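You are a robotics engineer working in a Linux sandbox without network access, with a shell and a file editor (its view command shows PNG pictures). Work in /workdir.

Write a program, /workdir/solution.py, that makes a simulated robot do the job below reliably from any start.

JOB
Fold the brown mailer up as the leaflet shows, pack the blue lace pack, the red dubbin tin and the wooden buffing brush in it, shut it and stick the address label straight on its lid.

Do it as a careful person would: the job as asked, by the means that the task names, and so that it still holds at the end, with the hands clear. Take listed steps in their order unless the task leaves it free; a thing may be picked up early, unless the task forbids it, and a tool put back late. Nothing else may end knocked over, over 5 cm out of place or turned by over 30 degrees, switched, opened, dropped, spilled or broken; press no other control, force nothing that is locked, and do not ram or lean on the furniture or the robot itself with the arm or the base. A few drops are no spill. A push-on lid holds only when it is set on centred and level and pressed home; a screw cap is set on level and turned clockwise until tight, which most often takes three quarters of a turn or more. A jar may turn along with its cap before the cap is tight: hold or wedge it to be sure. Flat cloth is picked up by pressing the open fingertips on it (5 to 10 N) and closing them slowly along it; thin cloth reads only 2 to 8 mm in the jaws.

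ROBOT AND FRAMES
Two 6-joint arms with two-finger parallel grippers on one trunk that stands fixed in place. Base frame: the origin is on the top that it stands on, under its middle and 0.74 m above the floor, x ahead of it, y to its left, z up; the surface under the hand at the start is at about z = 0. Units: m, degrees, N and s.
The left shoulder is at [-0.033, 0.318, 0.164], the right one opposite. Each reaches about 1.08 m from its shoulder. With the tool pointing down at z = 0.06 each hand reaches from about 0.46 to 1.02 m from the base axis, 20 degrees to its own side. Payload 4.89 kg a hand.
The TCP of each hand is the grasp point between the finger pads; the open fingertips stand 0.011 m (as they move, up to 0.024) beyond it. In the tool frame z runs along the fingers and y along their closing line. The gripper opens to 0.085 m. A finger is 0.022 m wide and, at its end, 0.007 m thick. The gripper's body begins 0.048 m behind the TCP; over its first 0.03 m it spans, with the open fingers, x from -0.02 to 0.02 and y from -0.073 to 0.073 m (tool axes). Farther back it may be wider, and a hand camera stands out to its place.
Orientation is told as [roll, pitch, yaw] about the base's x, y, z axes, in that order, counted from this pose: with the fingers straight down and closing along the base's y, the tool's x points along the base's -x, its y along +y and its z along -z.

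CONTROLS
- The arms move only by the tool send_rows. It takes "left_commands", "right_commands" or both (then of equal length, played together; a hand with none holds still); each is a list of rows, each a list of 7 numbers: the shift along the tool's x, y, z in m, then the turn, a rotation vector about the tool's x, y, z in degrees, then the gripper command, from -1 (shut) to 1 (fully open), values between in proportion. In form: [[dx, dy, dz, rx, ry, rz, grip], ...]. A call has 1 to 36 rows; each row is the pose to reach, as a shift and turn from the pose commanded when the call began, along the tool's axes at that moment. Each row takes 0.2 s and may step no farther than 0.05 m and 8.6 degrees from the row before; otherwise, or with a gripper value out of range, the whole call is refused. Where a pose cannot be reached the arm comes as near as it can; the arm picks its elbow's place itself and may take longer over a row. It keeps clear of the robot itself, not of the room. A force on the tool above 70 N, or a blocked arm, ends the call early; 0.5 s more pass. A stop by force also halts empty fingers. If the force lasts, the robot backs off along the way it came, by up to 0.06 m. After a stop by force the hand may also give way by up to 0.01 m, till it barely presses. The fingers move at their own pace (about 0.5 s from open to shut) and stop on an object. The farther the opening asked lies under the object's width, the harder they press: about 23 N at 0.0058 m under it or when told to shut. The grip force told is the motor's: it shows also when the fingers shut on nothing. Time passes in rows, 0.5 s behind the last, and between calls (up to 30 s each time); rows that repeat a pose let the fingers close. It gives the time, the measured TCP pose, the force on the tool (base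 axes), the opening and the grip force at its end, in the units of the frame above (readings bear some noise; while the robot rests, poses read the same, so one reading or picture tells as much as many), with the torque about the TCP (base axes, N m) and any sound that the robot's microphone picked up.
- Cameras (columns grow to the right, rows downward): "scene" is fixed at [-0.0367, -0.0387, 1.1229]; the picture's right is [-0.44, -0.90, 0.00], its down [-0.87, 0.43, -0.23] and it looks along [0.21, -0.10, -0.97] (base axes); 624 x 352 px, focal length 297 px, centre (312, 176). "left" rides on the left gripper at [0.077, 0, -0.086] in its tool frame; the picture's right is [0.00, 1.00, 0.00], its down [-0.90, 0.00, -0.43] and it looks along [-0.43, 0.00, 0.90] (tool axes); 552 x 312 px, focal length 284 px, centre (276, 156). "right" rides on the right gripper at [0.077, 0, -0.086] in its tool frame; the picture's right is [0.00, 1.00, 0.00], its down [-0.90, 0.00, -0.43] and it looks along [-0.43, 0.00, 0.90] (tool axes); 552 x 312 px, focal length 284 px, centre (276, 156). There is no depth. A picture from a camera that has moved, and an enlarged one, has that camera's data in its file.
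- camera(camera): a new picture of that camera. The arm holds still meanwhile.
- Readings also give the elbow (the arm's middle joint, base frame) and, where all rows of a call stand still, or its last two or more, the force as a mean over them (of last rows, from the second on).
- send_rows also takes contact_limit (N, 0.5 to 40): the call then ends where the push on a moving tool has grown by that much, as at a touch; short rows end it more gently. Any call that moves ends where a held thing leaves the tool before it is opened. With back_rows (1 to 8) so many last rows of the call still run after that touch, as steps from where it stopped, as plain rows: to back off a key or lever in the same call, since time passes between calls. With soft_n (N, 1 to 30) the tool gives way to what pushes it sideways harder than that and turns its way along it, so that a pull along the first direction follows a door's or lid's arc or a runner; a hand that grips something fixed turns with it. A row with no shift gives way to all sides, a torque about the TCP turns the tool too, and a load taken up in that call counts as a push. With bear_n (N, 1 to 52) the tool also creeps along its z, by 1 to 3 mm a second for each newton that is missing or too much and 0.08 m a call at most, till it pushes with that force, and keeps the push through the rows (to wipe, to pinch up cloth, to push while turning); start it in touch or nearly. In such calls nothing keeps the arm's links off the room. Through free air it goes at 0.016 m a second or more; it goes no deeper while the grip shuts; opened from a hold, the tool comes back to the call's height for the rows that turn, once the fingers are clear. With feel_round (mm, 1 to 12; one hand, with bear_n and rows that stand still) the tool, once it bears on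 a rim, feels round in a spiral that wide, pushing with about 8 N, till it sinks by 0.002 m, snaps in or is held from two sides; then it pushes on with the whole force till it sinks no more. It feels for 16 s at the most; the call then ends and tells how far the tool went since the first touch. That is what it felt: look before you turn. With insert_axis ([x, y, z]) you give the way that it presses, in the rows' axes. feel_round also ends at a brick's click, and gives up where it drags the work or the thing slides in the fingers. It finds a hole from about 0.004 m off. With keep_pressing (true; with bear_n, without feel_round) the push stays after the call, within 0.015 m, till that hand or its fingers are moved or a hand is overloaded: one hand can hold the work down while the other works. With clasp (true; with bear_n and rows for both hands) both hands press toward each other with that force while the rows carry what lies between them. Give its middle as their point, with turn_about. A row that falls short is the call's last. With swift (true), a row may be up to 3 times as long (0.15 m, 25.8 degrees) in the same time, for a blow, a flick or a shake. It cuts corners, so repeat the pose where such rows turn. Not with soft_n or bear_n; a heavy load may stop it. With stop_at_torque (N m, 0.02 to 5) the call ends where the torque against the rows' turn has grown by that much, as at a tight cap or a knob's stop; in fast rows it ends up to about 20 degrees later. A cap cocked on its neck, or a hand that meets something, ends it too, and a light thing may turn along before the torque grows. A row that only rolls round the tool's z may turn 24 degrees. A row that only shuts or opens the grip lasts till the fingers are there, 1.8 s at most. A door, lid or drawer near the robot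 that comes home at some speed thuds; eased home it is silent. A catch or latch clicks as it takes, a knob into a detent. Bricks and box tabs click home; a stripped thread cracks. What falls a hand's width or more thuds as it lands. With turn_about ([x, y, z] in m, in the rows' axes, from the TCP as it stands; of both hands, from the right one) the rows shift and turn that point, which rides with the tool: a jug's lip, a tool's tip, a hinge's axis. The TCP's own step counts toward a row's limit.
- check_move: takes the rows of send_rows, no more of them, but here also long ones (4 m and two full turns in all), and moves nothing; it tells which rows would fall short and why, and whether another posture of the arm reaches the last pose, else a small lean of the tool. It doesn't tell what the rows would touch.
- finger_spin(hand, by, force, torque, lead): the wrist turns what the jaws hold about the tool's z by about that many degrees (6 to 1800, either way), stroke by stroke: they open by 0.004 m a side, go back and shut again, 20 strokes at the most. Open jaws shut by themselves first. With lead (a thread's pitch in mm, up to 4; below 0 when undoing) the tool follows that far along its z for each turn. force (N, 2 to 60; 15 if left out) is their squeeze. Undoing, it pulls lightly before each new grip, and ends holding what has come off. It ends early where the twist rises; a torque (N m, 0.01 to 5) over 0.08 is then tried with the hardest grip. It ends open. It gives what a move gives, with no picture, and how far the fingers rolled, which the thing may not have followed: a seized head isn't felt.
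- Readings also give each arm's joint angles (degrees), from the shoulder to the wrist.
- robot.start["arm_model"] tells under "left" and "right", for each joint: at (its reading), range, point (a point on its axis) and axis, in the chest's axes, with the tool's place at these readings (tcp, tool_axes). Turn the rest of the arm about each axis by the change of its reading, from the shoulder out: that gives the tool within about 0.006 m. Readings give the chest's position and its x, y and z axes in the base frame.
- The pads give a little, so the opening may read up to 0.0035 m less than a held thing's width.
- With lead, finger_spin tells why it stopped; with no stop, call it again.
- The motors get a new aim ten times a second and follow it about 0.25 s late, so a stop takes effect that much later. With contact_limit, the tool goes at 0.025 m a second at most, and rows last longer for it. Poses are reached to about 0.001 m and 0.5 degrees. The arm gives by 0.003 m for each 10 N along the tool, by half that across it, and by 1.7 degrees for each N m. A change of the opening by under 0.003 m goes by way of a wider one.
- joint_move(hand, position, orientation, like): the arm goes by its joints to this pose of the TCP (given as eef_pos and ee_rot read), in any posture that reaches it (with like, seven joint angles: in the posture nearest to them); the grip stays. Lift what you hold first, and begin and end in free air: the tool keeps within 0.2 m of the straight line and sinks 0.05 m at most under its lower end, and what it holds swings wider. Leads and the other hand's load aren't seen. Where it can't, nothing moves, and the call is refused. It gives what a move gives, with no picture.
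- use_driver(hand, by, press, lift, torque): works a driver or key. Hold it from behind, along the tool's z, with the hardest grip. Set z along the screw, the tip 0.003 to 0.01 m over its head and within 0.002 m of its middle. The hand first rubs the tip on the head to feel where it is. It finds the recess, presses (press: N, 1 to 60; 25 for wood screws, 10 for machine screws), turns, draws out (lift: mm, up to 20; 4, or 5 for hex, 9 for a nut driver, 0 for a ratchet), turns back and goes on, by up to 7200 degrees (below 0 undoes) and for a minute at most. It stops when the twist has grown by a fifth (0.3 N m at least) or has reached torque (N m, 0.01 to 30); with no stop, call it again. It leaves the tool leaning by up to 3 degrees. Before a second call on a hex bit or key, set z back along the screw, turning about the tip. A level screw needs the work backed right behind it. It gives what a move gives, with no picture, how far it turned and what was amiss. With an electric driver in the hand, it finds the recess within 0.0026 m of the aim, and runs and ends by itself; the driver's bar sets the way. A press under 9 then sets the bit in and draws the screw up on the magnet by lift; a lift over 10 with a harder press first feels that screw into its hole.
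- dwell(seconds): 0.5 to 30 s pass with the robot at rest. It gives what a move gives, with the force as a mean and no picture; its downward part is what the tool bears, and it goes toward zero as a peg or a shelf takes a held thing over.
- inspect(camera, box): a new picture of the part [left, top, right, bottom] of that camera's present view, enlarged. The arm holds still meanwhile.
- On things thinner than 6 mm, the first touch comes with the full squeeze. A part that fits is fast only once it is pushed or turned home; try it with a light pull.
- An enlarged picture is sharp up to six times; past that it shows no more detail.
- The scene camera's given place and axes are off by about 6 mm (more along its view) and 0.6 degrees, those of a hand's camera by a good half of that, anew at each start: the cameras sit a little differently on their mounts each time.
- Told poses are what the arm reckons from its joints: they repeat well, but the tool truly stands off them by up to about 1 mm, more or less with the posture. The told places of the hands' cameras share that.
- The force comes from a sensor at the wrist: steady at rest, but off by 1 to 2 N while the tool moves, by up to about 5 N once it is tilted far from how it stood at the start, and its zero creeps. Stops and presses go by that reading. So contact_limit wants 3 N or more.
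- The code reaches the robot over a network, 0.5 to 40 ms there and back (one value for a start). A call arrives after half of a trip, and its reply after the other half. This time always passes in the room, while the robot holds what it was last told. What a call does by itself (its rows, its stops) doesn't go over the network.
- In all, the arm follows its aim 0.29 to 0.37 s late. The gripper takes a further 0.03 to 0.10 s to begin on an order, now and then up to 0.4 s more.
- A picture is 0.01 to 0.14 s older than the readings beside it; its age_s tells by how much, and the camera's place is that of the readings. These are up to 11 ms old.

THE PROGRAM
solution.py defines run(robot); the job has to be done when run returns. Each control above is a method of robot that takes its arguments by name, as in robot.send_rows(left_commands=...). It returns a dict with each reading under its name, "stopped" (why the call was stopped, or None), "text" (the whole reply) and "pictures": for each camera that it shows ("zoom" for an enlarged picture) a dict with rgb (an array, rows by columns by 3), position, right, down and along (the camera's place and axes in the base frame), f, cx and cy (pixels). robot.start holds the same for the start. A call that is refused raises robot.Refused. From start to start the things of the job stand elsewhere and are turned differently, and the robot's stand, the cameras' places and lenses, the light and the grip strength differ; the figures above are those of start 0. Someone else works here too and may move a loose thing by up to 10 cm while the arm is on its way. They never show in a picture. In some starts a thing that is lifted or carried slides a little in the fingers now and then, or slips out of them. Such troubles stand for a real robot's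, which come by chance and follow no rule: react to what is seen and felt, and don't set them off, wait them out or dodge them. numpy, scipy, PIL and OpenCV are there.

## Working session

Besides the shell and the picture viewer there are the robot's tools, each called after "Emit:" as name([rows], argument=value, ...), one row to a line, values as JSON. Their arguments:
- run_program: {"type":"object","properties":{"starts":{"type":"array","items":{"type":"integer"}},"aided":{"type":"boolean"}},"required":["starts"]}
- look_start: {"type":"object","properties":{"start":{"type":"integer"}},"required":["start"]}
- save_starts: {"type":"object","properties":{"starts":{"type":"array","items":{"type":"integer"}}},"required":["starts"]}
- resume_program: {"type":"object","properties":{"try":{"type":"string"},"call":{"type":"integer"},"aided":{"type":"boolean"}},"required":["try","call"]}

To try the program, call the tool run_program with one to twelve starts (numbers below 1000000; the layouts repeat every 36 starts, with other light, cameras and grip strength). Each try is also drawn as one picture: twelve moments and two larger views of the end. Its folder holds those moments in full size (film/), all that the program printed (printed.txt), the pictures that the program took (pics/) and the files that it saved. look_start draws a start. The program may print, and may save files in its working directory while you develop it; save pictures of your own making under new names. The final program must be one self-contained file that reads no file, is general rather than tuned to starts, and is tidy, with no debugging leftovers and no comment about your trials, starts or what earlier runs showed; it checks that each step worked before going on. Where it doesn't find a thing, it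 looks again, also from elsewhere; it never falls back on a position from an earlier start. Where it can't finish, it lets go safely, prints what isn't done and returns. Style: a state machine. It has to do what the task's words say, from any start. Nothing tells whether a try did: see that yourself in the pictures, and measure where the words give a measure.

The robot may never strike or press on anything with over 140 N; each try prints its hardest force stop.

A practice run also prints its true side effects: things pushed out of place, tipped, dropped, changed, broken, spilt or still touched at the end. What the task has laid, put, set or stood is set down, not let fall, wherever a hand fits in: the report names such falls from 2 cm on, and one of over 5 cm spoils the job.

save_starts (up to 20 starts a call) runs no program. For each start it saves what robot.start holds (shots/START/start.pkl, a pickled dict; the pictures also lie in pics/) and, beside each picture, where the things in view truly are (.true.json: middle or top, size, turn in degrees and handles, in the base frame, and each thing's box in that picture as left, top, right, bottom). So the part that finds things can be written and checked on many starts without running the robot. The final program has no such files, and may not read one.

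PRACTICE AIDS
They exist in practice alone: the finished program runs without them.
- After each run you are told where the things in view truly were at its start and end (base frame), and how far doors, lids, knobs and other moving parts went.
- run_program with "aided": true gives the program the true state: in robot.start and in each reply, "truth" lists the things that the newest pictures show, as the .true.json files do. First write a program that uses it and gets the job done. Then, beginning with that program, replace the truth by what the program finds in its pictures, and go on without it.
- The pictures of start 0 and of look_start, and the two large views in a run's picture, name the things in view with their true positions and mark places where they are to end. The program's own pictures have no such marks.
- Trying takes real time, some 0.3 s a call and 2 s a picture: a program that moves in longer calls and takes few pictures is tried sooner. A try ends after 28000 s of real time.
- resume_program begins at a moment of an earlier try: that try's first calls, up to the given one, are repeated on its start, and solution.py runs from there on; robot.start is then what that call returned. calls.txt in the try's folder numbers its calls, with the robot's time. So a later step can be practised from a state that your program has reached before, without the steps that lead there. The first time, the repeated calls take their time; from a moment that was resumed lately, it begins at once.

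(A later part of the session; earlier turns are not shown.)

```bash
cd /workdir; cat src/a_geom.py src/b_mailer.py
```

```text
"""Fold the mailer, pack the three goods, shut it and stick the label on.

Lengths are in mm and angles in degrees, except in the calls to the robot.
The mailer's frame has its origin under the middle of its floor, x to its
right and y toward its lid.
"""
import itertools
import re

import cv2
import numpy as np
from scipy import ndimage, sparse
from scipy.optimize import least_squares
from scipy.sparse.csgraph import dijkstra
from scipy.spatial.transform import Rotation


class Trouble(Exception):
    """A step did not go as it should."""


class Moved(Trouble):
    """A thing is not where it was when the step was planned."""


# --------------------------------------------------------------------------
# Poses
# --------------------------------------------------------------------------

X, Y, Z = np.eye(3)
DOWN = np.diag([-1.0, 1.0, -1.0])
FLIP_X = np.diag([-1.0, 1.0, 1.0, 1.0])
FLIP_Y = np.diag([1.0, -1.0, 1.0, 1.0])


def sin(degrees):
    return np.sin(np.radians(degrees))


def cos(degrees):
    return np.cos(np.radians(degrees))


def atan2(y, x):
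    return np.degrees(np.arctan2(y, x))


def wrap(degrees, period=360.0):
    return (degrees + period / 2) % period - period / 2


def norm(v):
    return np.sqrt(np.einsum("...i,...i", v, v))


def heading(degrees):
    return np.array([cos(degrees), sin(degrees), 0.0])


def rot(axis, degrees):
    """Rotation matrices about one unit axis."""
    cross = np.cross(np.eye(3), axis)
    angle = np.asarray(degrees, float)[..., None, None]
    return np.eye(3) + sin(angle) * cross + (1 - cos(angle)) * (cross @ cross)


def pose(place=(0, 0, 0), axes=np.eye(3)):
    T = np.zeros(np.broadcast_shapes(np.shape(place)[:-1], np.shape(axes)[:-2]) + (4, 4))
    T[..., :3, :3], T[..., :3, 3], T[..., 3, 3] = axes, place, 1
    return T


def lying(x, y, yaw, z=0.0):
    """The pose of something level."""
    return pose(np.stack(np.broadcast_arrays(x, y, z), -1), rot(Z, yaw))


def spot_of(T):
    """x, y and yaw of something level."""
    return np.array([T[0, 3], T[1, 3], atan2(T[1, 0], T[0, 0])])


def hinge(point, axis, degrees):
    """A turn about an axis through a point."""
    R = rot(axis, degrees)
    return pose(point - R @ np.asarray(point, float), R)


inv = np.linalg.inv


def apply(T, points):
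    points = np.asarray(points, float)
    if points.ndim == 1:
        return T[..., :3, :3] @ points + T[..., :3, 3]
    return points @ np.swapaxes(T[..., :3, :3], -1, -2) + T[..., None, :3, 3]


def shifted(T, shift):
    return pose(shift) @ T


def turn_between(A, B):
    return Rotation.from_matrix(A[:3, :3].T @ B[:3, :3]).as_rotvec(degrees=True)


def blend(A, B, share):
    turn = Rotation.from_rotvec(share * turn_between(A, B), degrees=True).as_matrix()
    return pose(A[:3, 3] + share * (B[:3, 3] - A[:3, 3]), A[:3, :3] @ turn)


# --------------------------------------------------------------------------
# The arms
# --------------------------------------------------------------------------

HANDS = ("left", "right")
OTHER = {"left": "right", "right": "left"}
OPEN = 85.0
SHOULDER = np.array([60.0, -420.0, 164.0])  # the left arm mirrors the right one
UPPER_ARM, FOREARM, WRIST_ASIDE, WRIST, HAND = 425.0, 392.0, 134.0, 100.0, 242.0
JOINT_RANGE = np.array([[-165, 165], [-60, 108], [18, 160], [-60, 200], [18, 162], [-171, 171]], float)

# The arm as a chain of balls (radius, place), from its foot to its fingertips.
ARM = ([(66, dict(shoulder=1, up=d)) for d in (-120, -50, 15)]
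       + [(60, dict(shoulder=1, aside=d)) for d in (80, 155)]
       + [(52, dict(shoulder=1, aside=138, upper=d)) for d in (75, 145, 215, 285, 355)]
       + [(57, dict(elbow=1, aside=d)) for d in (140, 80, 15)]
       + [(42, dict(elbow=1, fore=d)) for d in (60, 115, 170, 225, 280, 335)]
       + [(42, dict(wrist=1, aside=d)) for d in (-147, -100, -50)]
       + [(42, dict(wrist=1, ahead=d)) for d in (-8, 45)]
       + [(r, dict(tcp=1, x=x, z=z)) for r, x, z in
          ((42, 0, -262), (42, 0, -235), (41, 0, -205), (40, 0, -175), (40, 0, -140), (39, 0, -105), (34, 0, -72),
           (20, 81, -94), (13, 55, -110), (24, -42, -93))]
       + [ball for s in (1, -1) for ball in
          ((21, dict(tcp=1, y=43 * s, pad=0.24 * s, z=-66)), (22, dict(tcp=1, y=30 * s, pad=0.56 * s, z=-35)),
           (16, dict(tcp=1, y=8 * s, pad=s, tip=1, z=-32)), (12, dict(tcp=1, y=3 * s, pad=s, tip=1, z=-11)))])
ARM_RADII = np.float32([radius for radius, _ in ARM])
ARM_BERTH = np.array([18] * 13 + [6] * 6 + [0] * 23)
TRUNK, FOREARM_BALLS, FINGERS = slice(0, 10), slice(13, 20), slice(34, None)
MOVING, LINKS, WRIST_ON, GRIPPER = slice(3, None), slice(3, 28), slice(19, None), slice(28, None)


def finger_length(gap):
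    """How far the fingertips stand beyond the TCP at this opening."""
    return 24.2 - 57 * (0.996 - np.sqrt(1 - (np.asarray(gap) / 114 - 0.0906) ** 2))


def tool(tip, camera, lean=0.0, toward=0.0, gap=0.0):
    """The TCP pose with the fingertips at tip, the camera on the side of the
    heading `camera`, and the hand leaning toward the heading `toward`."""
    axes = rot(heading(toward + 90), lean) @ rot(Z, camera - 180) @ DOWN
    return pose(np.asarray(tip, float) - finger_length(gap) * axes[:, 2], axes)


def joints(hand, T, slack=0.0):
    """Joint angles for TCP poses; NaN where they are out of range by more than the slack."""
    if hand == "left":
        T = FLIP_Y @ T @ FLIP_Y
    wrist = T[..., :3, 3] - HAND * T[..., :3, 2] - SHOULDER
    with np.errstate(invalid="ignore"):
        out = np.sqrt(wrist[..., 0] ** 2 + wrist[..., 1] ** 2 - WRIST_ASIDE ** 2)
        q1 = wrap(atan2(wrist[..., 1], wrist[..., 0]) - atan2(WRIST_ASIDE, out))
        axes = rot(Z, -q1) @ T[..., :3, :3]
        q5 = np.degrees(np.arccos(-axes[..., 1, 2]))
        pitch = atan2(-axes[..., 0, 2], -axes[..., 2, 2])
        r, h = out - WRIST * cos(pitch), wrist[..., 2] + WRIST * sin(pitch)
        q3 = np.degrees(np.arccos((r * r + h * h - UPPER_ARM ** 2 - FOREARM ** 2) / (2 * UPPER_ARM * FOREARM)))
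        q2 = atan2(r, h) - atan2(FOREARM * sin(q3), UPPER_ARM + FOREARM * cos(q3))
        roll = np.swapaxes(rot(Y, pitch) @ rot(X, q5 - 90) @ DOWN, -1, -2) @ axes
        q = np.stack([q1, q2, q3, wrap(q2 + q3 - pitch - 100) + 100, q5, atan2(roll[..., 1, 0], roll[..., 0, 0])], -1)
        within = ((q > JOINT_RANGE[:, 0] - slack) & (q < JOINT_RANGE[:, 1] + slack)).all(-1) & (out > 70 - 5 * slack)
    return np.where(within[..., None], q, np.nan)


def arm_shape(hand, q, gap):
    """The TCP poses and the middles of the arm's balls at these joint angles."""
    swing = rot(Z, q[..., 0])
    aside = swing @ Y
    upper, fore = swing @ rot(Y, q[..., 1]) @ Z, swing @ rot(Y, q[..., 1] + q[..., 2]) @ Z
    pitched = swing @ rot(Y, q[..., 1] + q[..., 2] - q[..., 3])
    ahead = pitched @ X
    axes = pitched @ rot(X, q[..., 4] - 90) @ DOWN @ rot(Z, q[..., 5])
    elbow = SHOULDER + UPPER_ARM * upper + 7 * aside
    wrist = elbow + FOREARM * fore + 127 * aside
    tcp = wrist + WRIST * ahead + HAND * axes[..., 2]
    half, tip = np.asarray(gap)[..., None] / 2, finger_length(gap)[..., None]
    x, y, z = np.moveaxis(axes, -1, 0)
    parts = dict(shoulder=SHOULDER, elbow=elbow, wrist=wrist, tcp=tcp, up=Z, aside=aside, upper=upper, fore=fore,
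                 ahead=ahead, x=x, y=y, z=z, pad=half * y, tip=tip * z)
    weights = np.float32([[place.get(name, 0) for name in parts] for _, place in ARM])
    T, balls = pose(tcp, axes), weights @ np.stack(np.broadcast_arrays(*parts.values()), -2, dtype=np.float32)
    if hand == "left":
        T, balls = FLIP_Y @ T @ FLIP_Y, balls * np.float32([1, -1, 1])
    return T, balls


def ball_gap(a, a_radii, b, b_radii):
    """The least distance between two sets of balls."""
    gaps = a @ np.swapaxes(-2 * b, -1, -2)
    gaps += np.einsum("...i,...i", a, a)[..., :, None] + 1
    gaps += np.einsum("...i,...i", b, b)[..., None, :]
    np.sqrt(gaps, out=gaps)
    gaps -= np.float32(a_radii[:, None] + b_radii)
    return gaps.min((-1, -2))


def arms_gap(a, b):
    """How far two arms are from where the robot would stop them."""
    return ball_gap(a, ARM_RADII + ARM_BERTH, b, ARM_RADII + ARM_BERTH)


def own_gap(balls):
    """How far an arm is from where the robot would stop it short of itself."""
    return np.minimum(*(ball_gap(balls[..., a, :], ARM_RADII[a], balls[..., b, :], ARM_RADII[b]) - keep
                        for a, b, keep in ((TRUNK, WRIST_ON, 26), (FOREARM_BALLS, GRIPPER, 10),
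                                           (FOREARM_BALLS, FINGERS, 30))))


def key_balls(hand, keys):
    return arm_shape(hand, joints(hand, np.array([T for T, _ in keys]), 8), np.array([gap for _, gap in keys]))[1]


RESTS = np.array([(swing, -21, 106, 85, 90, 0) for swing in range(-140, 101, 30)], float)
FAR_OFF = np.full((len(ARM), 3), 3000, np.float32)
SWUNG_AWAY = {hand: arm_shape(hand, RESTS[0], OPEN)[1] for hand in HANDS}


# --------------------------------------------------------------------------
# The mailer
# --------------------------------------------------------------------------

CARD = 3.0
SIDES = {"right": 1, "left": -1}
SIDE_PANELS = ("front ear", "back ear", "outer wall", "wall top", "inner wall")
GOODS = {"lace pack": (42, 90, 17), "dubbin tin": (53, 53, 18), "buffing brush": (34, 100, 19)}
PACKED_AT = {"lace pack": (-61, 4), "dubbin tin": (55, -14), "buffing brush": (-5, 4)}
LABEL, LABEL_AT = (100, 92), (15, 2, 79)


def both_halves(points):
    return points + [(-x, y) for x, y in points[::-1]]


def make_panels():
    """name: (parent, nearest point of its crease, outline) on the flat blank."""
    panels = {
        "floor": (None, None, both_halves([(103.3, -58.9), (103.3, 58.9)])),
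        "front wall": ("floor", (0, -58.9), both_halves([(100, -135.5), (100, -58.9)])),
        "back wall": ("floor", (0, 58.9), both_halves([(100, 58.9), (100, 136.1)])),
        "lid": ("back wall", (0, 136.1), both_halves([(93, 136.1), (93, 250.5)])),
        "tuck flap": ("lid", (0, 250.5), both_halves([(88, 250.5), (88, 298), (85, 309.5), (76.5, 318), (65, 321)])),
    }
    ear = [(100, 61), (151, 61), (154, 65), (154, 117), (130, 131), (100, 133)]
    right = {
        "front ear": ("front wall", 100, [(x, -y) for x, y in ear[::-1]]),
        "back ear": ("back wall", 100, ear),
        "outer wall": ("floor", 103.3, [(103.3, -60), (180.3, -60), (180.3, 60), (103.3, 60)]),
        "wall top": ("outer wall", 180.3, [(180.3, -56.5), (187, -56.5), (187, 56.5), (180.3, 56.5)]),
        "inner wall": ("wall top", 187, [(187, -56.2), (260, -53), (260, 53), (187, 56.2)]),
        "lid wing": ("lid", 92.3, [(92.3, 138), (104, 139), (118, 144), (130, 152), (145, 167), (160, 187),
                                   (160.5, 220), (92.3, 243)]),
    }
    for side, s in SIDES.items():
        for name, (parent, crease, outline) in right.items():
            parent = parent if parent not in right else f"{side} {parent}"
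            panels[f"{side} {name}"] = (parent, (s * crease, 0), [(s * x, y) for x, y in outline[::s]])
    return {name: (parent, crease, np.array([(x, y, CARD / 2) for x, y in outline]))
            for name, (parent, crease, outline) in panels.items()}


PANELS = make_panels()


def panel_poses(folds):
    """Where the folds (name: degrees) take each panel of the flat blank."""
    poses = {}
    for name, (parent, crease, _) in PANELS.items():
        poses[name] = poses.get(parent, np.eye(4))
        if folds.get(name):
            axis = np.sign([crease[1], -crease[0], 0])
            poses[name] = poses[name] @ hinge((*crease, CARD / 2), axis, folds[name])
    return poses


def along_outline(corners, spacing):
    """Points round a polygon, its corners among them."""
    ends = np.roll(corners, -1, 0)
    return np.vstack([np.linspace(a, b, int(norm(b - a) // spacing) + 1, endpoint=False)
                      for a, b in zip(corners, ends)])


def mailer_rim(folds):
    points = np.vstack([apply(T, along_outline(PANELS[name][2], 30)) for name, T in panel_poses(folds).items()])
    return points[np.unique(np.round(points / 12), axis=0, return_index=True)[1]]


class Box:
    """A block between two corners of its own frame."""

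    def __init__(self, frame, low, high):
        low, high = np.array(low, float), np.array(high, float)
        self.frame, self.half = frame @ pose((low + high) / 2), np.float32((high - low) / 2)
        self.inward = np.float32(inv(self.frame))

    def corners(self):
        return apply(self.frame, np.array(list(itertools.product((-1, 1), repeat=3))) * self.half)


def mailer_boxes(frame, shapes):
    """Blocks for the panels under each of these folds, with the sway of an open lid."""
    boxes = {}
    for folds in shapes:
        for sway in (-5, 3, 11) if "back wall" in folds and "lid" not in folds else (0,):
            for name, T in panel_poses({**folds, "back wall": folds.get("back wall", 0) + sway}).items():
                outline = PANELS[name][2]
                boxes[name, T.tobytes()] = Box(frame @ T, outline.min(0) - 1.5 * Z, outline.max(0) + 1.5 * Z)
    return list(boxes.values())


def standing_boxes(shapes):
    return [box for box in mailer_boxes(np.eye(4), shapes) if box.corners()[:, 2].max() > 30]


def box_distance(boxes, points):
    """How far each point is from the nearest block."""
    columns = np.ascontiguousarray(points.reshape(-1, 3).T, np.float32)
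    least = np.full(columns.shape[1], np.inf, np.float32)
    for box in boxes:
        local = box.inward[:3, :3] @ columns
        local += box.inward[:3, 3:]
        np.abs(local, out=local)
        local -= box.half[:, None]
        np.maximum(local, 0, out=local)
        local *= local
        np.minimum(least, local.sum(0), out=least)
    return np.sqrt(least).reshape(points.shape[:-1])


def box_gap(boxes, balls, radii):
    """The least distance between blocks and a set of balls."""
    return (box_distance(boxes, balls) - radii).min(-1)
```

```bash
cd /workdir; cat src/c_strokes.py
```

```text
# --------------------------------------------------------------------------
# What the hands do, in the mailer's frame
# --------------------------------------------------------------------------

class Stroke:
    """One hand's way through a step: named legs, each a list of (pose, finger gap).
    It begins and ends in free air. `bears` lists where it needs the table under it, and
    `fetch` is a stroke in the base frame by which the hand first gets what it brings."""

    def __init__(self, cost=0.0, bears=(), **legs):
        self.cost, self.bears, self.legs = cost, np.reshape(bears, (-1, 3)), legs
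        self.hands, self.fetch = HANDS, None

    def after(self, fetch, hand, cost):
        stroke = self.changed(np.eye(4), cost=cost)
        stroke.hands, stroke.fetch = (hand,), fetch
        return stroke

    def keys(self, names=None):
        return [key for name, leg in self.legs.items() if names is None or name in names for key in leg]

    def changed(self, before, after=np.eye(4), cost=0.0):
        legs = {name: [(before @ T @ after, gap) for T, gap in leg] for name, leg in self.legs.items()}
        return Stroke(self.cost + cost, apply(before, self.bears), **legs)

    def on_side(self, s):
        """This stroke, laid out for the right side, on side s."""
        return self if s > 0 else self.changed(FLIP_X, FLIP_Y)

    def either_way(self, cost=0.0):
        """This stroke, and the same with the camera on the other side."""
        return [self, self.changed(np.eye(4), lying(0, 0, 180), cost)]


class Step:
    """The ways to do a step: strokes for the working hand and, for each job of the
    other hand, its strokes and the legs of the work that it lasts through (None for all).
    `changes` are the folds that the mailer goes through, by (leg, key) of the work."""

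    def __init__(self, name, folds, work, changes, cost=0.0, **helps):
        self.name, self.work, self.cost, self.helps = name, work, cost, helps
        shapes = {moment: {**folds, **change} for moment, change in changes.items()}
        self.result = list(changes.values())[-1]
        self.before, self.boxes = standing_boxes([folds]), standing_boxes(shapes.values())
        self.moments = {moment: standing_boxes([shape]) for moment, shape in shapes.items()}
        self.rims = [mailer_rim(shape) for shape in shapes.values()]


END = ("leave", -1)


def key(tip, camera, lean=0.0, toward=0.0, gap=0.0):
    return tool(tip, camera, lean, toward, gap), gap


def presses(x, y, camera, z=CARD, above=45.0, lean=0.0, toward=0.0, gap=OPEN):
    """Fingertips pressed on the card."""
    tip = np.array([x, y, z]) + bool(lean) * 11 * (sin(lean) * Z - cos(lean) * heading(toward))
    over, near, on = (key(tip + h * Z, camera, lean, toward, gap) for h in (above, 8, 0))
    return Stroke(2 * lean, (x, y, 0), come=[over, near], on=[on], leave=[near, over]).either_way()


def front_pinches(places, roll=0, bears=(), heel=185):
    """The front wall taken from above at these (x, lean along it), to tip the mailer's
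    right side up by `roll` about a line that lies `heel` from its middle."""
    strokes = []
    for x, lean in places:
        over, astride, down = (key((x, y, z), 0, lean, 0, 60) for y, z in ((-68, 100), (-68, 60), (-58.9, 44)))
        legs = dict(come=[over, astride, down], shut=[(down[0], 0.0)])
        if roll:
            legs["tip"] = [(hinge((-heel * np.sign(roll), 0, 0), Y, -roll) @ down[0], 0.0)]
        strokes += Stroke(2 * abs(lean), bears, **legs, leave=[astride, over]).either_way()
    return strokes


def edge_pushes(x, y, outward, z, rim):
    """Shut fingers that push an edge at (x, y), and how the mailer turns then: it swings
    about a point on the far side of its middle, as far from it as its weight is spread."""
    middle = rim.mean(0) * (1, 1, 0)
    lever, spread = (x, y, 0) - middle, 0.9 * np.mean(norm(rim[rim[:, 2] < CARD] - middle) ** 2)
    turning = middle - spread * lever / (lever @ lever), int(np.sign(np.cross(heading(outward), lever)[2]))
    over, near, on, push, off = (key((x, y, z + up) + out * heading(outward), outward + 90)
                                 for out, up in ((16, 45), (16, 8), (16, 0), (6.5, 0), (16, 2)))
    stroke = Stroke(0, (x, y, 0), come=[over, near], **({} if z else {"on": [on]}), push=[push], leave=[off, over])
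    return [(way, turning) for way in stroke.either_way()]


def drag_grips(done):
    """The holds by which the mailer can be moved over the table, each with the motion that it gives.
    A pinch takes it anywhere, pressed fingertips only slide it, and a push on an edge turns it."""
    rim = mailer_rim(done)
    if "lid" in done:
        return [(stroke, "slide") for camera in (0, 90) for stroke in presses(0, 0, camera, 78, gap=0.0)] + \
            [grip for x in (-80, 80) for s in (-1, 1) for grip in edge_pushes(x, 60.5 * s, 90 * s, 50, rim)]
    pressed = [] if "front wall" in done else [(0, -95)]
    pushed = [] if "back wall" in done else [(88, 280, 0), (-88, 280, 180), (152, 176, -37), (-152, 176, 217)]
    pressed += [] if "back wall" in done else [(0, 235)]
    for side, s in SIDES.items():
        if f"{side} outer wall" not in done:
            pressed += [(220 * s, 0)]
            pushed += [(225 * s, 54.5, 90), (225 * s, -54.5, 270)]
    return ([(stroke, "free") for stroke in front_pinches([(-60, 0), (60, 0)]) if "front wall" in done]
            + [(stroke, "slide") for x, y in pressed for stroke in presses(x, y, 90 * (x == 0), gap=0.0)]
            + [grip for place in pushed for grip in edge_pushes(*place, 0, rim)])


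def under_panel(crease, outward, angle, radius, below):
    """A point on the outer side of a panel that is folded up by angle."""
    along, up = cos(angle) * outward + sin(angle) * Z, cos(angle) * Z - sin(angle) * outward
    return np.asarray(crease, float) + radius * along - below * up


def front_wall_steps(folds):
    """One fingertip lifts the edge a little by friction and hands it over to the flank of the
    other. Both then fold the wall well past upright, so that it springs back to nearly upright."""
    def flanks(first, second):
        """The hand with its two fingers' leading corners at these (y, z)."""
        (y, z), (dy, dz) = np.add(first, second) / 2, np.subtract(first, second)
        turn = rot(Z, atan2(dy, 56)) @ rot(Y, -atan2(dz, 56))
        return pose((55, y, z), turn) @ tool((0, -11, 0), 270, gap=50), 50.0

    def level(y, z):
        return flanks((y, z), (y, z))

    def behind(angle, radius=58):
        return level(*under_panel((0, -58.9, 1.5), -Y, angle, radius, 1.5)[1:])

    edge = -135.5
    stroke = Stroke(
        bears=(55, -100, 0),
        come=[level(-110, 45), level(-85, 10)],
        on=[level(-85, CARD)],
        aside=[level(-85, 10), flanks((edge - 8, 10), (edge - 15, 11)), flanks((edge - 8, 2), (edge - 15, 3))],
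        lift=[flanks((edge + a, za), (edge + b, zb)) for a, za, b, zb in
              ((-7, 0, -14, 1), (5, 0, -2, 1), (5, 0, -2, 1), (5, 4, -2, 1), (5, 9, -2, 1), (5, 9, 5, 1),
               (-1, 9, 7, 1), (0, 9, 8, 9))],
        fold=[level(-58.9 - 70 * cos(a) - 1.5 * sin(a), 75 * sin(a) - 7) for a in (15, 25, 35, 45, 55, 65)]
        + [behind(a) for a in (75, 90, 105, 120, 132, 143)] + [behind(154, 56)],
        leave=[behind(a) for a in (120, 95, 70, 55)] + [behind(58, 115)])
    work = [s.on_side(side) for side in (1, -1) for s in stroke.either_way()]
    hold = [s for x in (-45, 45) for lean in (0, 18) for s in presses(x, 36, 90, lean=lean, toward=90)]
    return [Step("front wall", folds, work, {("fold", 1): {"front wall": 20}, END: {"front wall": 80}}, hold=(hold, None))]


def behind_lid(toward, x, angle, radius):
    """The shut fingers, leaning toward a heading, with their flank against the outer side of
    the back wall or of what is in line with it."""
    late = min(angle / 60, 1)
    toward, lean = toward + late * (max(toward, 60) - toward), max(40 - angle / 3, 15)
    corner = under_panel((x + late * (40 - x), 58.9, 1.5), Y, angle, radius, 1.5)
    return key(corner + 11 * (cos(lean) * heading(toward) - sin(lean) * Z), toward + 180, lean, toward)


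LID_EDGE = ((90, 50, 246), (45, 70, 243), (0, 72, 226))  # heading, x and radius of a finger under it


def lid_lifting_steps(folds):
    """One hand tips the blank, and the other gets under the tuck flap. With the floor held
    down, it then swings the lid and the back wall up as far as the holding hand lets it."""
    work = []
    for toward, x, radius in LID_EDGE:
        under, gap = behind_lid(toward, x, 4, radius)
        work += Stroke(
            come=[(shifted(under, d * heading(toward) + h * Z), gap) for d, h in ((32, 30), (30, 0), (0, 0))],
            rest=[behind_lid(toward, x, 5, radius)],
            lift=[behind_lid(toward, x, a, min(radius, 246 - a / 6)) for a in (15, 30, 45, 60, 75, 88, 100)],
            leave=[behind_lid(toward, x, a, r) for a, r in ((80, 235), (60, 238), (42, 240), (24, 243), (26, 300))],
        ).either_way()
    floor = [presses(x, -15, 270, above=100, lean=12, toward=270)[0] for x in (-40, 40)]
    changes = {moment: {"back wall": a} for moment, a in
               ((("lift", 0), 15), (("lift", 3), 60), (("lift", 6), 96), (END, 40))}
    return [Step("lift lid", folds, [w.on_side(s) for w in work], changes, floor=(floor, ("rest", "lift", "leave")),
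                 tip=(front_pinches([(-45, 0), (45, 0), (-45 * s, -20 * s)], 11 * s,
                                    [(-150 * s, 205, 0), (-200 * s, 0, 0)]), ("come", "rest")))
            for s in (1, -1)]


def back_wall_steps(folds):
    """With a side flap held down, the back wall is swung well past upright."""
    work = []
    for toward, x, radius in LID_EDGE:
        def at(*places):
            return [behind_lid(toward, x, *place) for place in places]

        low = max(folds["back wall"] - 18, 6)
        work += Stroke(
            come=at((low, 300), (low, radius)),
            fold=at(*[(a, min(radius, 232)) for a in (42, 60, 78, 95) if a > low],
                    (112, 225), (124, 195), (132, 140), (136, 66), (147, 64), (160, 62)),
            leave=at((134, 68), (128, 140), (120, 200), (108, 235), (90, 245), (74, 250), (72, 295)),
        ).either_way()
    hold = [presses(x, y, 0, lean=lean, gap=60)[0].on_side(s) for s in (1, -1)
            for x, y, lean in ((222, 0, 0), (200, 0, 25), (150, -10, 45))]
    changes = {moment: {"back wall": a} for moment, a in ((("fold", -6), 110), (("fold", -1), 140), (END, 81))}
    return [Step("back wall", folds, [w.on_side(s) for w in work for s in (1, -1)], changes, hold=(hold, None))]


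def side_steps(folds, side):
    """One hand holds the front wall upright. The other sweeps both ears round with a leaning
    finger, stands the back wall up by its wing, gets under the side flap, raises it, rolls the
    inner wall over with one finger and squeezes it home against the outer wall.
    Where there is no room for all of it, the ears are done by themselves."""
    def leaning(x, y, z, toward=0):
        return key((x, y, z), toward - 90, 48, toward)

    def ear(end):
        def at(angle, radius, toward):
            half_finger = 11 * abs(cos(angle + toward)) + 5 * abs(sin(angle + toward))
            x, y, _ = (100, 59, 0) + radius * heading(-angle) + (1.5 + half_finger) * heading(90 - angle)
            return leaning(x, end * y, 18, end * toward)

        return [leaning(195, end * 115, 40, end * 15), leaning(146, end * 112, 18, end * 15),
                at(0, 46, 15), at(20, 43, 12), at(45, 36, 5), at(70, 34, 0), at(95, 34, -5), at(120, 34, -15),
                at(145, 36, -25), at(165, 38, -30), at(180, 38, -30), at(180, 38, -30), at(180, 38, -30),
                at(140, 36, -22), at(100, 34, -8), at(60, 36, 0), leaning(185, 0, 40)]

    def raising(angle, radius, lean):
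        return key(under_panel((103.3, -10, 1.5), X, angle, radius, 8), 270, lean, 0)

    def rolling(angle, outer):
        x, z = 96.6 - 48 * sin(angle) + 1.5 * cos(angle), 78.5 + 48 * cos(angle) + 1.5 * sin(angle)
        return key(((x + outer) / 2, -6, z), 270, gap=outer - x)

    s, second = SIDES[side], f"{OTHER[side]} inner wall" in folds
    ears = dict(come=[leaning(205, -115, 60, -15)], ears=ear(-1) + ear(1))
    wall = dict(
        stand=[leaning(*place) for place in ((205, 135, 120), (143, 135, 136), (143, 60, 140), (200, 55, 135))
               if not second],
        beside=[leaning(295, -10, 70), leaning(288, -10, 10)],
        under=[leaning(243, -10, 10), raising(14, 140, 45)],
        lift=[raising(a, 143 - a / 5, 55 - a / 2) for a in (28, 42, 56, 70, 84, 96)],
        roll=[rolling(25, 105), rolling(50, 112), rolling(75, 112), rolling(95, 109)]
        + [rolling(a, 106) for a in (115, 135, 150, 162)] + [key((100, -6, 35), 270, gap=12.5)],
        sink=[key((100, -6, 14), 270, gap=12.5)],
        leave=[key((100, -6, z), 270, gap=35) for z in (14, 110)])
    turned = {f"{side} {name}": 90 for name in SIDE_PANELS[:2]}
    changes = {("lift", k): {**turned, f"{side} outer wall": a} for k, a in ((0, 20), (2, 56), (5, 90))}
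    changes[END] = {f"{side} {name}": 90 for name in SIDE_PANELS}
    places = [(-40 * s, 0), (-65 * s, 0), (-45 * s, -20 * s)]
    tip = front_pinches(places, 9 * s, [(-95 * s, 0, 0)], 105) if second else front_pinches(places, 7 * s, [(-200 * s, 0, 0)])
    if all(name in folds for name in turned):
        stroke = Stroke(bears=(90, 0, 0), come=[leaning(230, 20, 100)], **wall)
        return [Step("side", folds, [stroke.on_side(s)], changes, hold=(tip, None))]
    return [Step("side", folds, [Stroke(bears=(90, 0, 0), **ears, **wall).on_side(s)], changes, hold=(tip, None)),
            Step("side", folds, [Stroke(**ears, leave=[leaning(215, 0, 70)]).on_side(s)], {END: turned}, 400,
                 hold=(front_pinches(places), None))]


def wing_steps(folds, side):
    """One finger sweeps a wing round, and the other backs the lid for the last of the way."""
    def fingers(x, front, back):
        return key((x, (front + back) / 2, 143), 180, 65, 0, back - front)

    def at(angle, back):
        x, y, _ = (92.3, 59, 0) + 45 * heading(-angle) + 1.5 * heading(90 - angle)
        return fingers(x + 4.6, y - 7 * (angle < 90), back)

    stroke = Stroke(
        come=[fingers(195, 95, 125)],
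        fold=[fingers(142, 90, 120), at(0, 95), at(30, 85), at(60, 80), at(90, 78), at(115, 74), at(135, 68),
              at(158, 60.5)],
        leave=[at(120, 78), at(85, 80), fingers(135, 15, 80)])
    s = SIDES[side]
    hold = front_pinches([(-30 * s, 0), (-55 * s, 0), (-45 * s, -20 * s)])
    return [Step("wing", folds, [stroke.on_side(s)], {END: {f"{side} lid wing": 90}}, hold=(hold, None))]


def shutting_steps(folds):
    """The hand creases the tuck flap in a pinch. Astride the lid's corner, one finger then
    guides the flap in behind the front wall while the other brings the lid down."""
    def stroke(x):
        def point(lid, tuck, beyond, off):
            """The point that far beyond the flap's crease, and off the card's outer side."""
            poses = panel_poses({"back wall": 90, "lid": lid, "tuck flap": tuck})
            return apply(poses["tuck flap" if beyond > 0 else "lid"], (x, 250.5 + beyond, -off))

        def pinch(lid, tuck, beyond=32.0, gap=0.0):
            return key(point(lid, tuck, beyond, -1.5), 180, lid + tuck, 270, gap)

        def front_at(tip, lean, gap):
            return key(tip + rot(X, lean) @ Y * gap / 2, 180, lean, 270, gap)

        def astride(lid, tuck, beyond=47.0):
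            front = point(lid, tuck, beyond, 0)
            span = point(lid, tuck, -55, 0) - front
            return front_at(front, atan2(span[2], span[1]), norm(span))

        def closing(lid, lean, off=0.0):
            return front_at(point(lid, 0, -55, off) - rot(X, lean) @ Y * 80, lean, 80)

        return Stroke(
            abs(x),
            come=[pinch(-2, 0, 100, 60)],
            take=[(pinch(-3, 0)[0], 60.0)],
            crease=[pinch(-3, a) for a in (0, 16, 32, 48, 64)],
            ease=[pinch(-3, a) for a in (48, 33)],
            over=[pinch(-3, 33, 85, 30), front_at(point(0, 33, 80, 30), 0, 60), front_at(point(0, 33, 57, 20), -10, 75)],
            guide=[front_at(point(lid, tuck, beyond, off), lean, 75) for lid, tuck, beyond, off, lean in
                   ((2, 36, 56, 5, -10), (8, 58, 54, 2, -10), (14, 78, 53, 0, -10), (26, 90, 51, 0, -5))]
            + [astride(*angles) for angles in 
               ((39, 97), (45, 110), (49, 118), (58, 118), (69, 117, 39))],
            close=[closing(80, 16), closing(90, 12, -3)],
            leave=[closing(90, 12, 55)])

    work = [way for x in (0, -40) for way in stroke(x).either_way()]
    return [Step("shut", folds, [way.on_side(s) for way in work], {END: {"lid": 90, "tuck flap": 90}},
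                 hold=([rim_press().on_side(s)], None)) for s in (1, -1)]


def rim_press():
    """Fingertips pressed on the top of a side wall, clear of the lid's way."""
    over, near, on = (key((x, -5, z), 0, 24, 0, gap=70) for x, z in ((135, 125), (106.5, 88), (106.5, 77.5)))
    return Stroke(0, (90, 0, 0), come=[over, near], on=[on], leave=[near, over])


def goods_grip(name):
    return tool((0, 0, 7), 270, 12, 270, GOODS[name][0])


def goods_picks(name):
    """One of the goods taken across its width, in its own frame. Taken a little askew, it turns into line."""
    grip, wide = goods_grip(name), GOODS[name][0] + 26
    stroke = Stroke(come=[(shifted(grip, 70 * Z), wide), (grip, wide)], lift=[(shifted(grip, 55 * Z), 0.0)])
    if name == "dubbin tin":
        return [stroke.changed(lying(0, 0, turn)) for turn in range(0, 360, 30)]
    return [stroke.changed(lying(0, 0, turn + askew), cost=8 * abs(askew)) for turn in (0, 180) for askew in (0, -12, 12)]


def goods_placing(name):
    """The hand is too wide to stand upright beside a side wall, so there it leans to the middle."""
    width, (x, y) = GOODS[name][0], PACKED_AT[name]
    s = np.sign(x) * (abs(x) > 30)
    down = pose((x, y, CARD + 0.5)) @ hinge((-s * width / 2, 0, 0), Y, -22 * s) @ goods_grip(name)
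    over, low = (shifted(down, (-inward * s, -min(y, 5), up)) for inward, up in ((14, 105), (8, 14)))
    return Stroke(bears=(x, y, 0), come=[(over, 0.0), (low, 0.0)], down=[(down, 0.0)],
                  leave=[(T, width + 7) for T in (down, shifted(down, (-5 * s, 0, 18)), over)])


def label_pinch(aside, camera, bend, rolls=(0, 0, 0), up=0.0):
    """A pinch on the label's free right corner, in the label's frame, with that corner
    bent up and each third of the label's width rolled up."""
    toward = 270 + aside
    T = hinge((0, -LABEL[1] / 6, 0), X, -bend) @ tool((38, -31 - abs(aside) / 12, 0), toward + camera, 90, toward)
    for x, roll in zip(LABEL[0] * np.array([1, -1, -3]) / 6, -np.diff(rolls, append=0)):
        T = hinge((x, 0, 0), Y, -roll) @ T
    return shifted(T, up * Z), 0.0


def label_peel(aside, camera, bend):
    """The label holds fast when pulled flat, so it is peeled off the feeder from one side."""
    pinch, out = label_pinch(aside, camera, bend)[0], heading(270 + aside)
    return Stroke(
        3 * abs(aside) + 2 * bend,
        come=[(shifted(pinch, shift), 40.0) for shift in (45 * out + 15 * Z, 28 * out, 0 * out)],
        peel=[label_pinch(aside, camera, bend + 3, rolls) for rolls in ((18, 0, 0), (18, 20, 0), (18, 30, 30))],
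        leave=[label_pinch(aside, camera, bend + 3, (10, 30, 30), 85)])


def label_lay(aside, camera):
    """The label is let down flat but for its pinched corner; then the finger is peeled off the glue."""
    steep = 50 + abs(aside) / 4
    laid, opening = label_pinch(aside, camera, steep)[0], np.array([0, sin(steep), cos(steep)])
    return Stroke(
        come=[label_pinch(aside, camera, 35, up=100)],
        lay=[label_pinch(aside, camera, 35, up=12), (laid, 0.0)],
        free=[(shifted(laid, opening * gap / 2), gap) for gap in (0.0, 24.0)],
        leave=[(shifted(laid, shift), 24.0) for shift in (12 * opening - (0, 20, -2), (0, -18, 50))])


def label_holds(side, place):
    """Fingertips pressed on the label's side away from its pinched corner."""
    return [stroke.on_side(side).changed(place) for lean, toward in ((0, 0), (20, 90), (20, 180))
            for stroke in presses(-28, 14, toward, 0, 50, lean, toward, 0.0)]


def smoothing_steps(folds):
    """The fingertips dab the label down all over."""
    x, y, z = LABEL_AT
    dabs = [(0, 0), (0, 31), (0, -31), (60, 0), (60, 33), (60, -33)]
    stroke = Stroke(bears=(x, y, 0), come=[key((x, y, z + 50), 90)],
                    dabs=[key((x, y + dy, z), 90, gap=gap) for gap, dy in dabs],
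                    leave=[key((x, y, z + 50), 90, gap=60)])
    crosswise = stroke.changed(hinge(LABEL_AT, Z, 90))
    return [Step("smooth", folds, stroke.either_way() + crosswise.either_way(), {END: {"smoothing": True}})]
```

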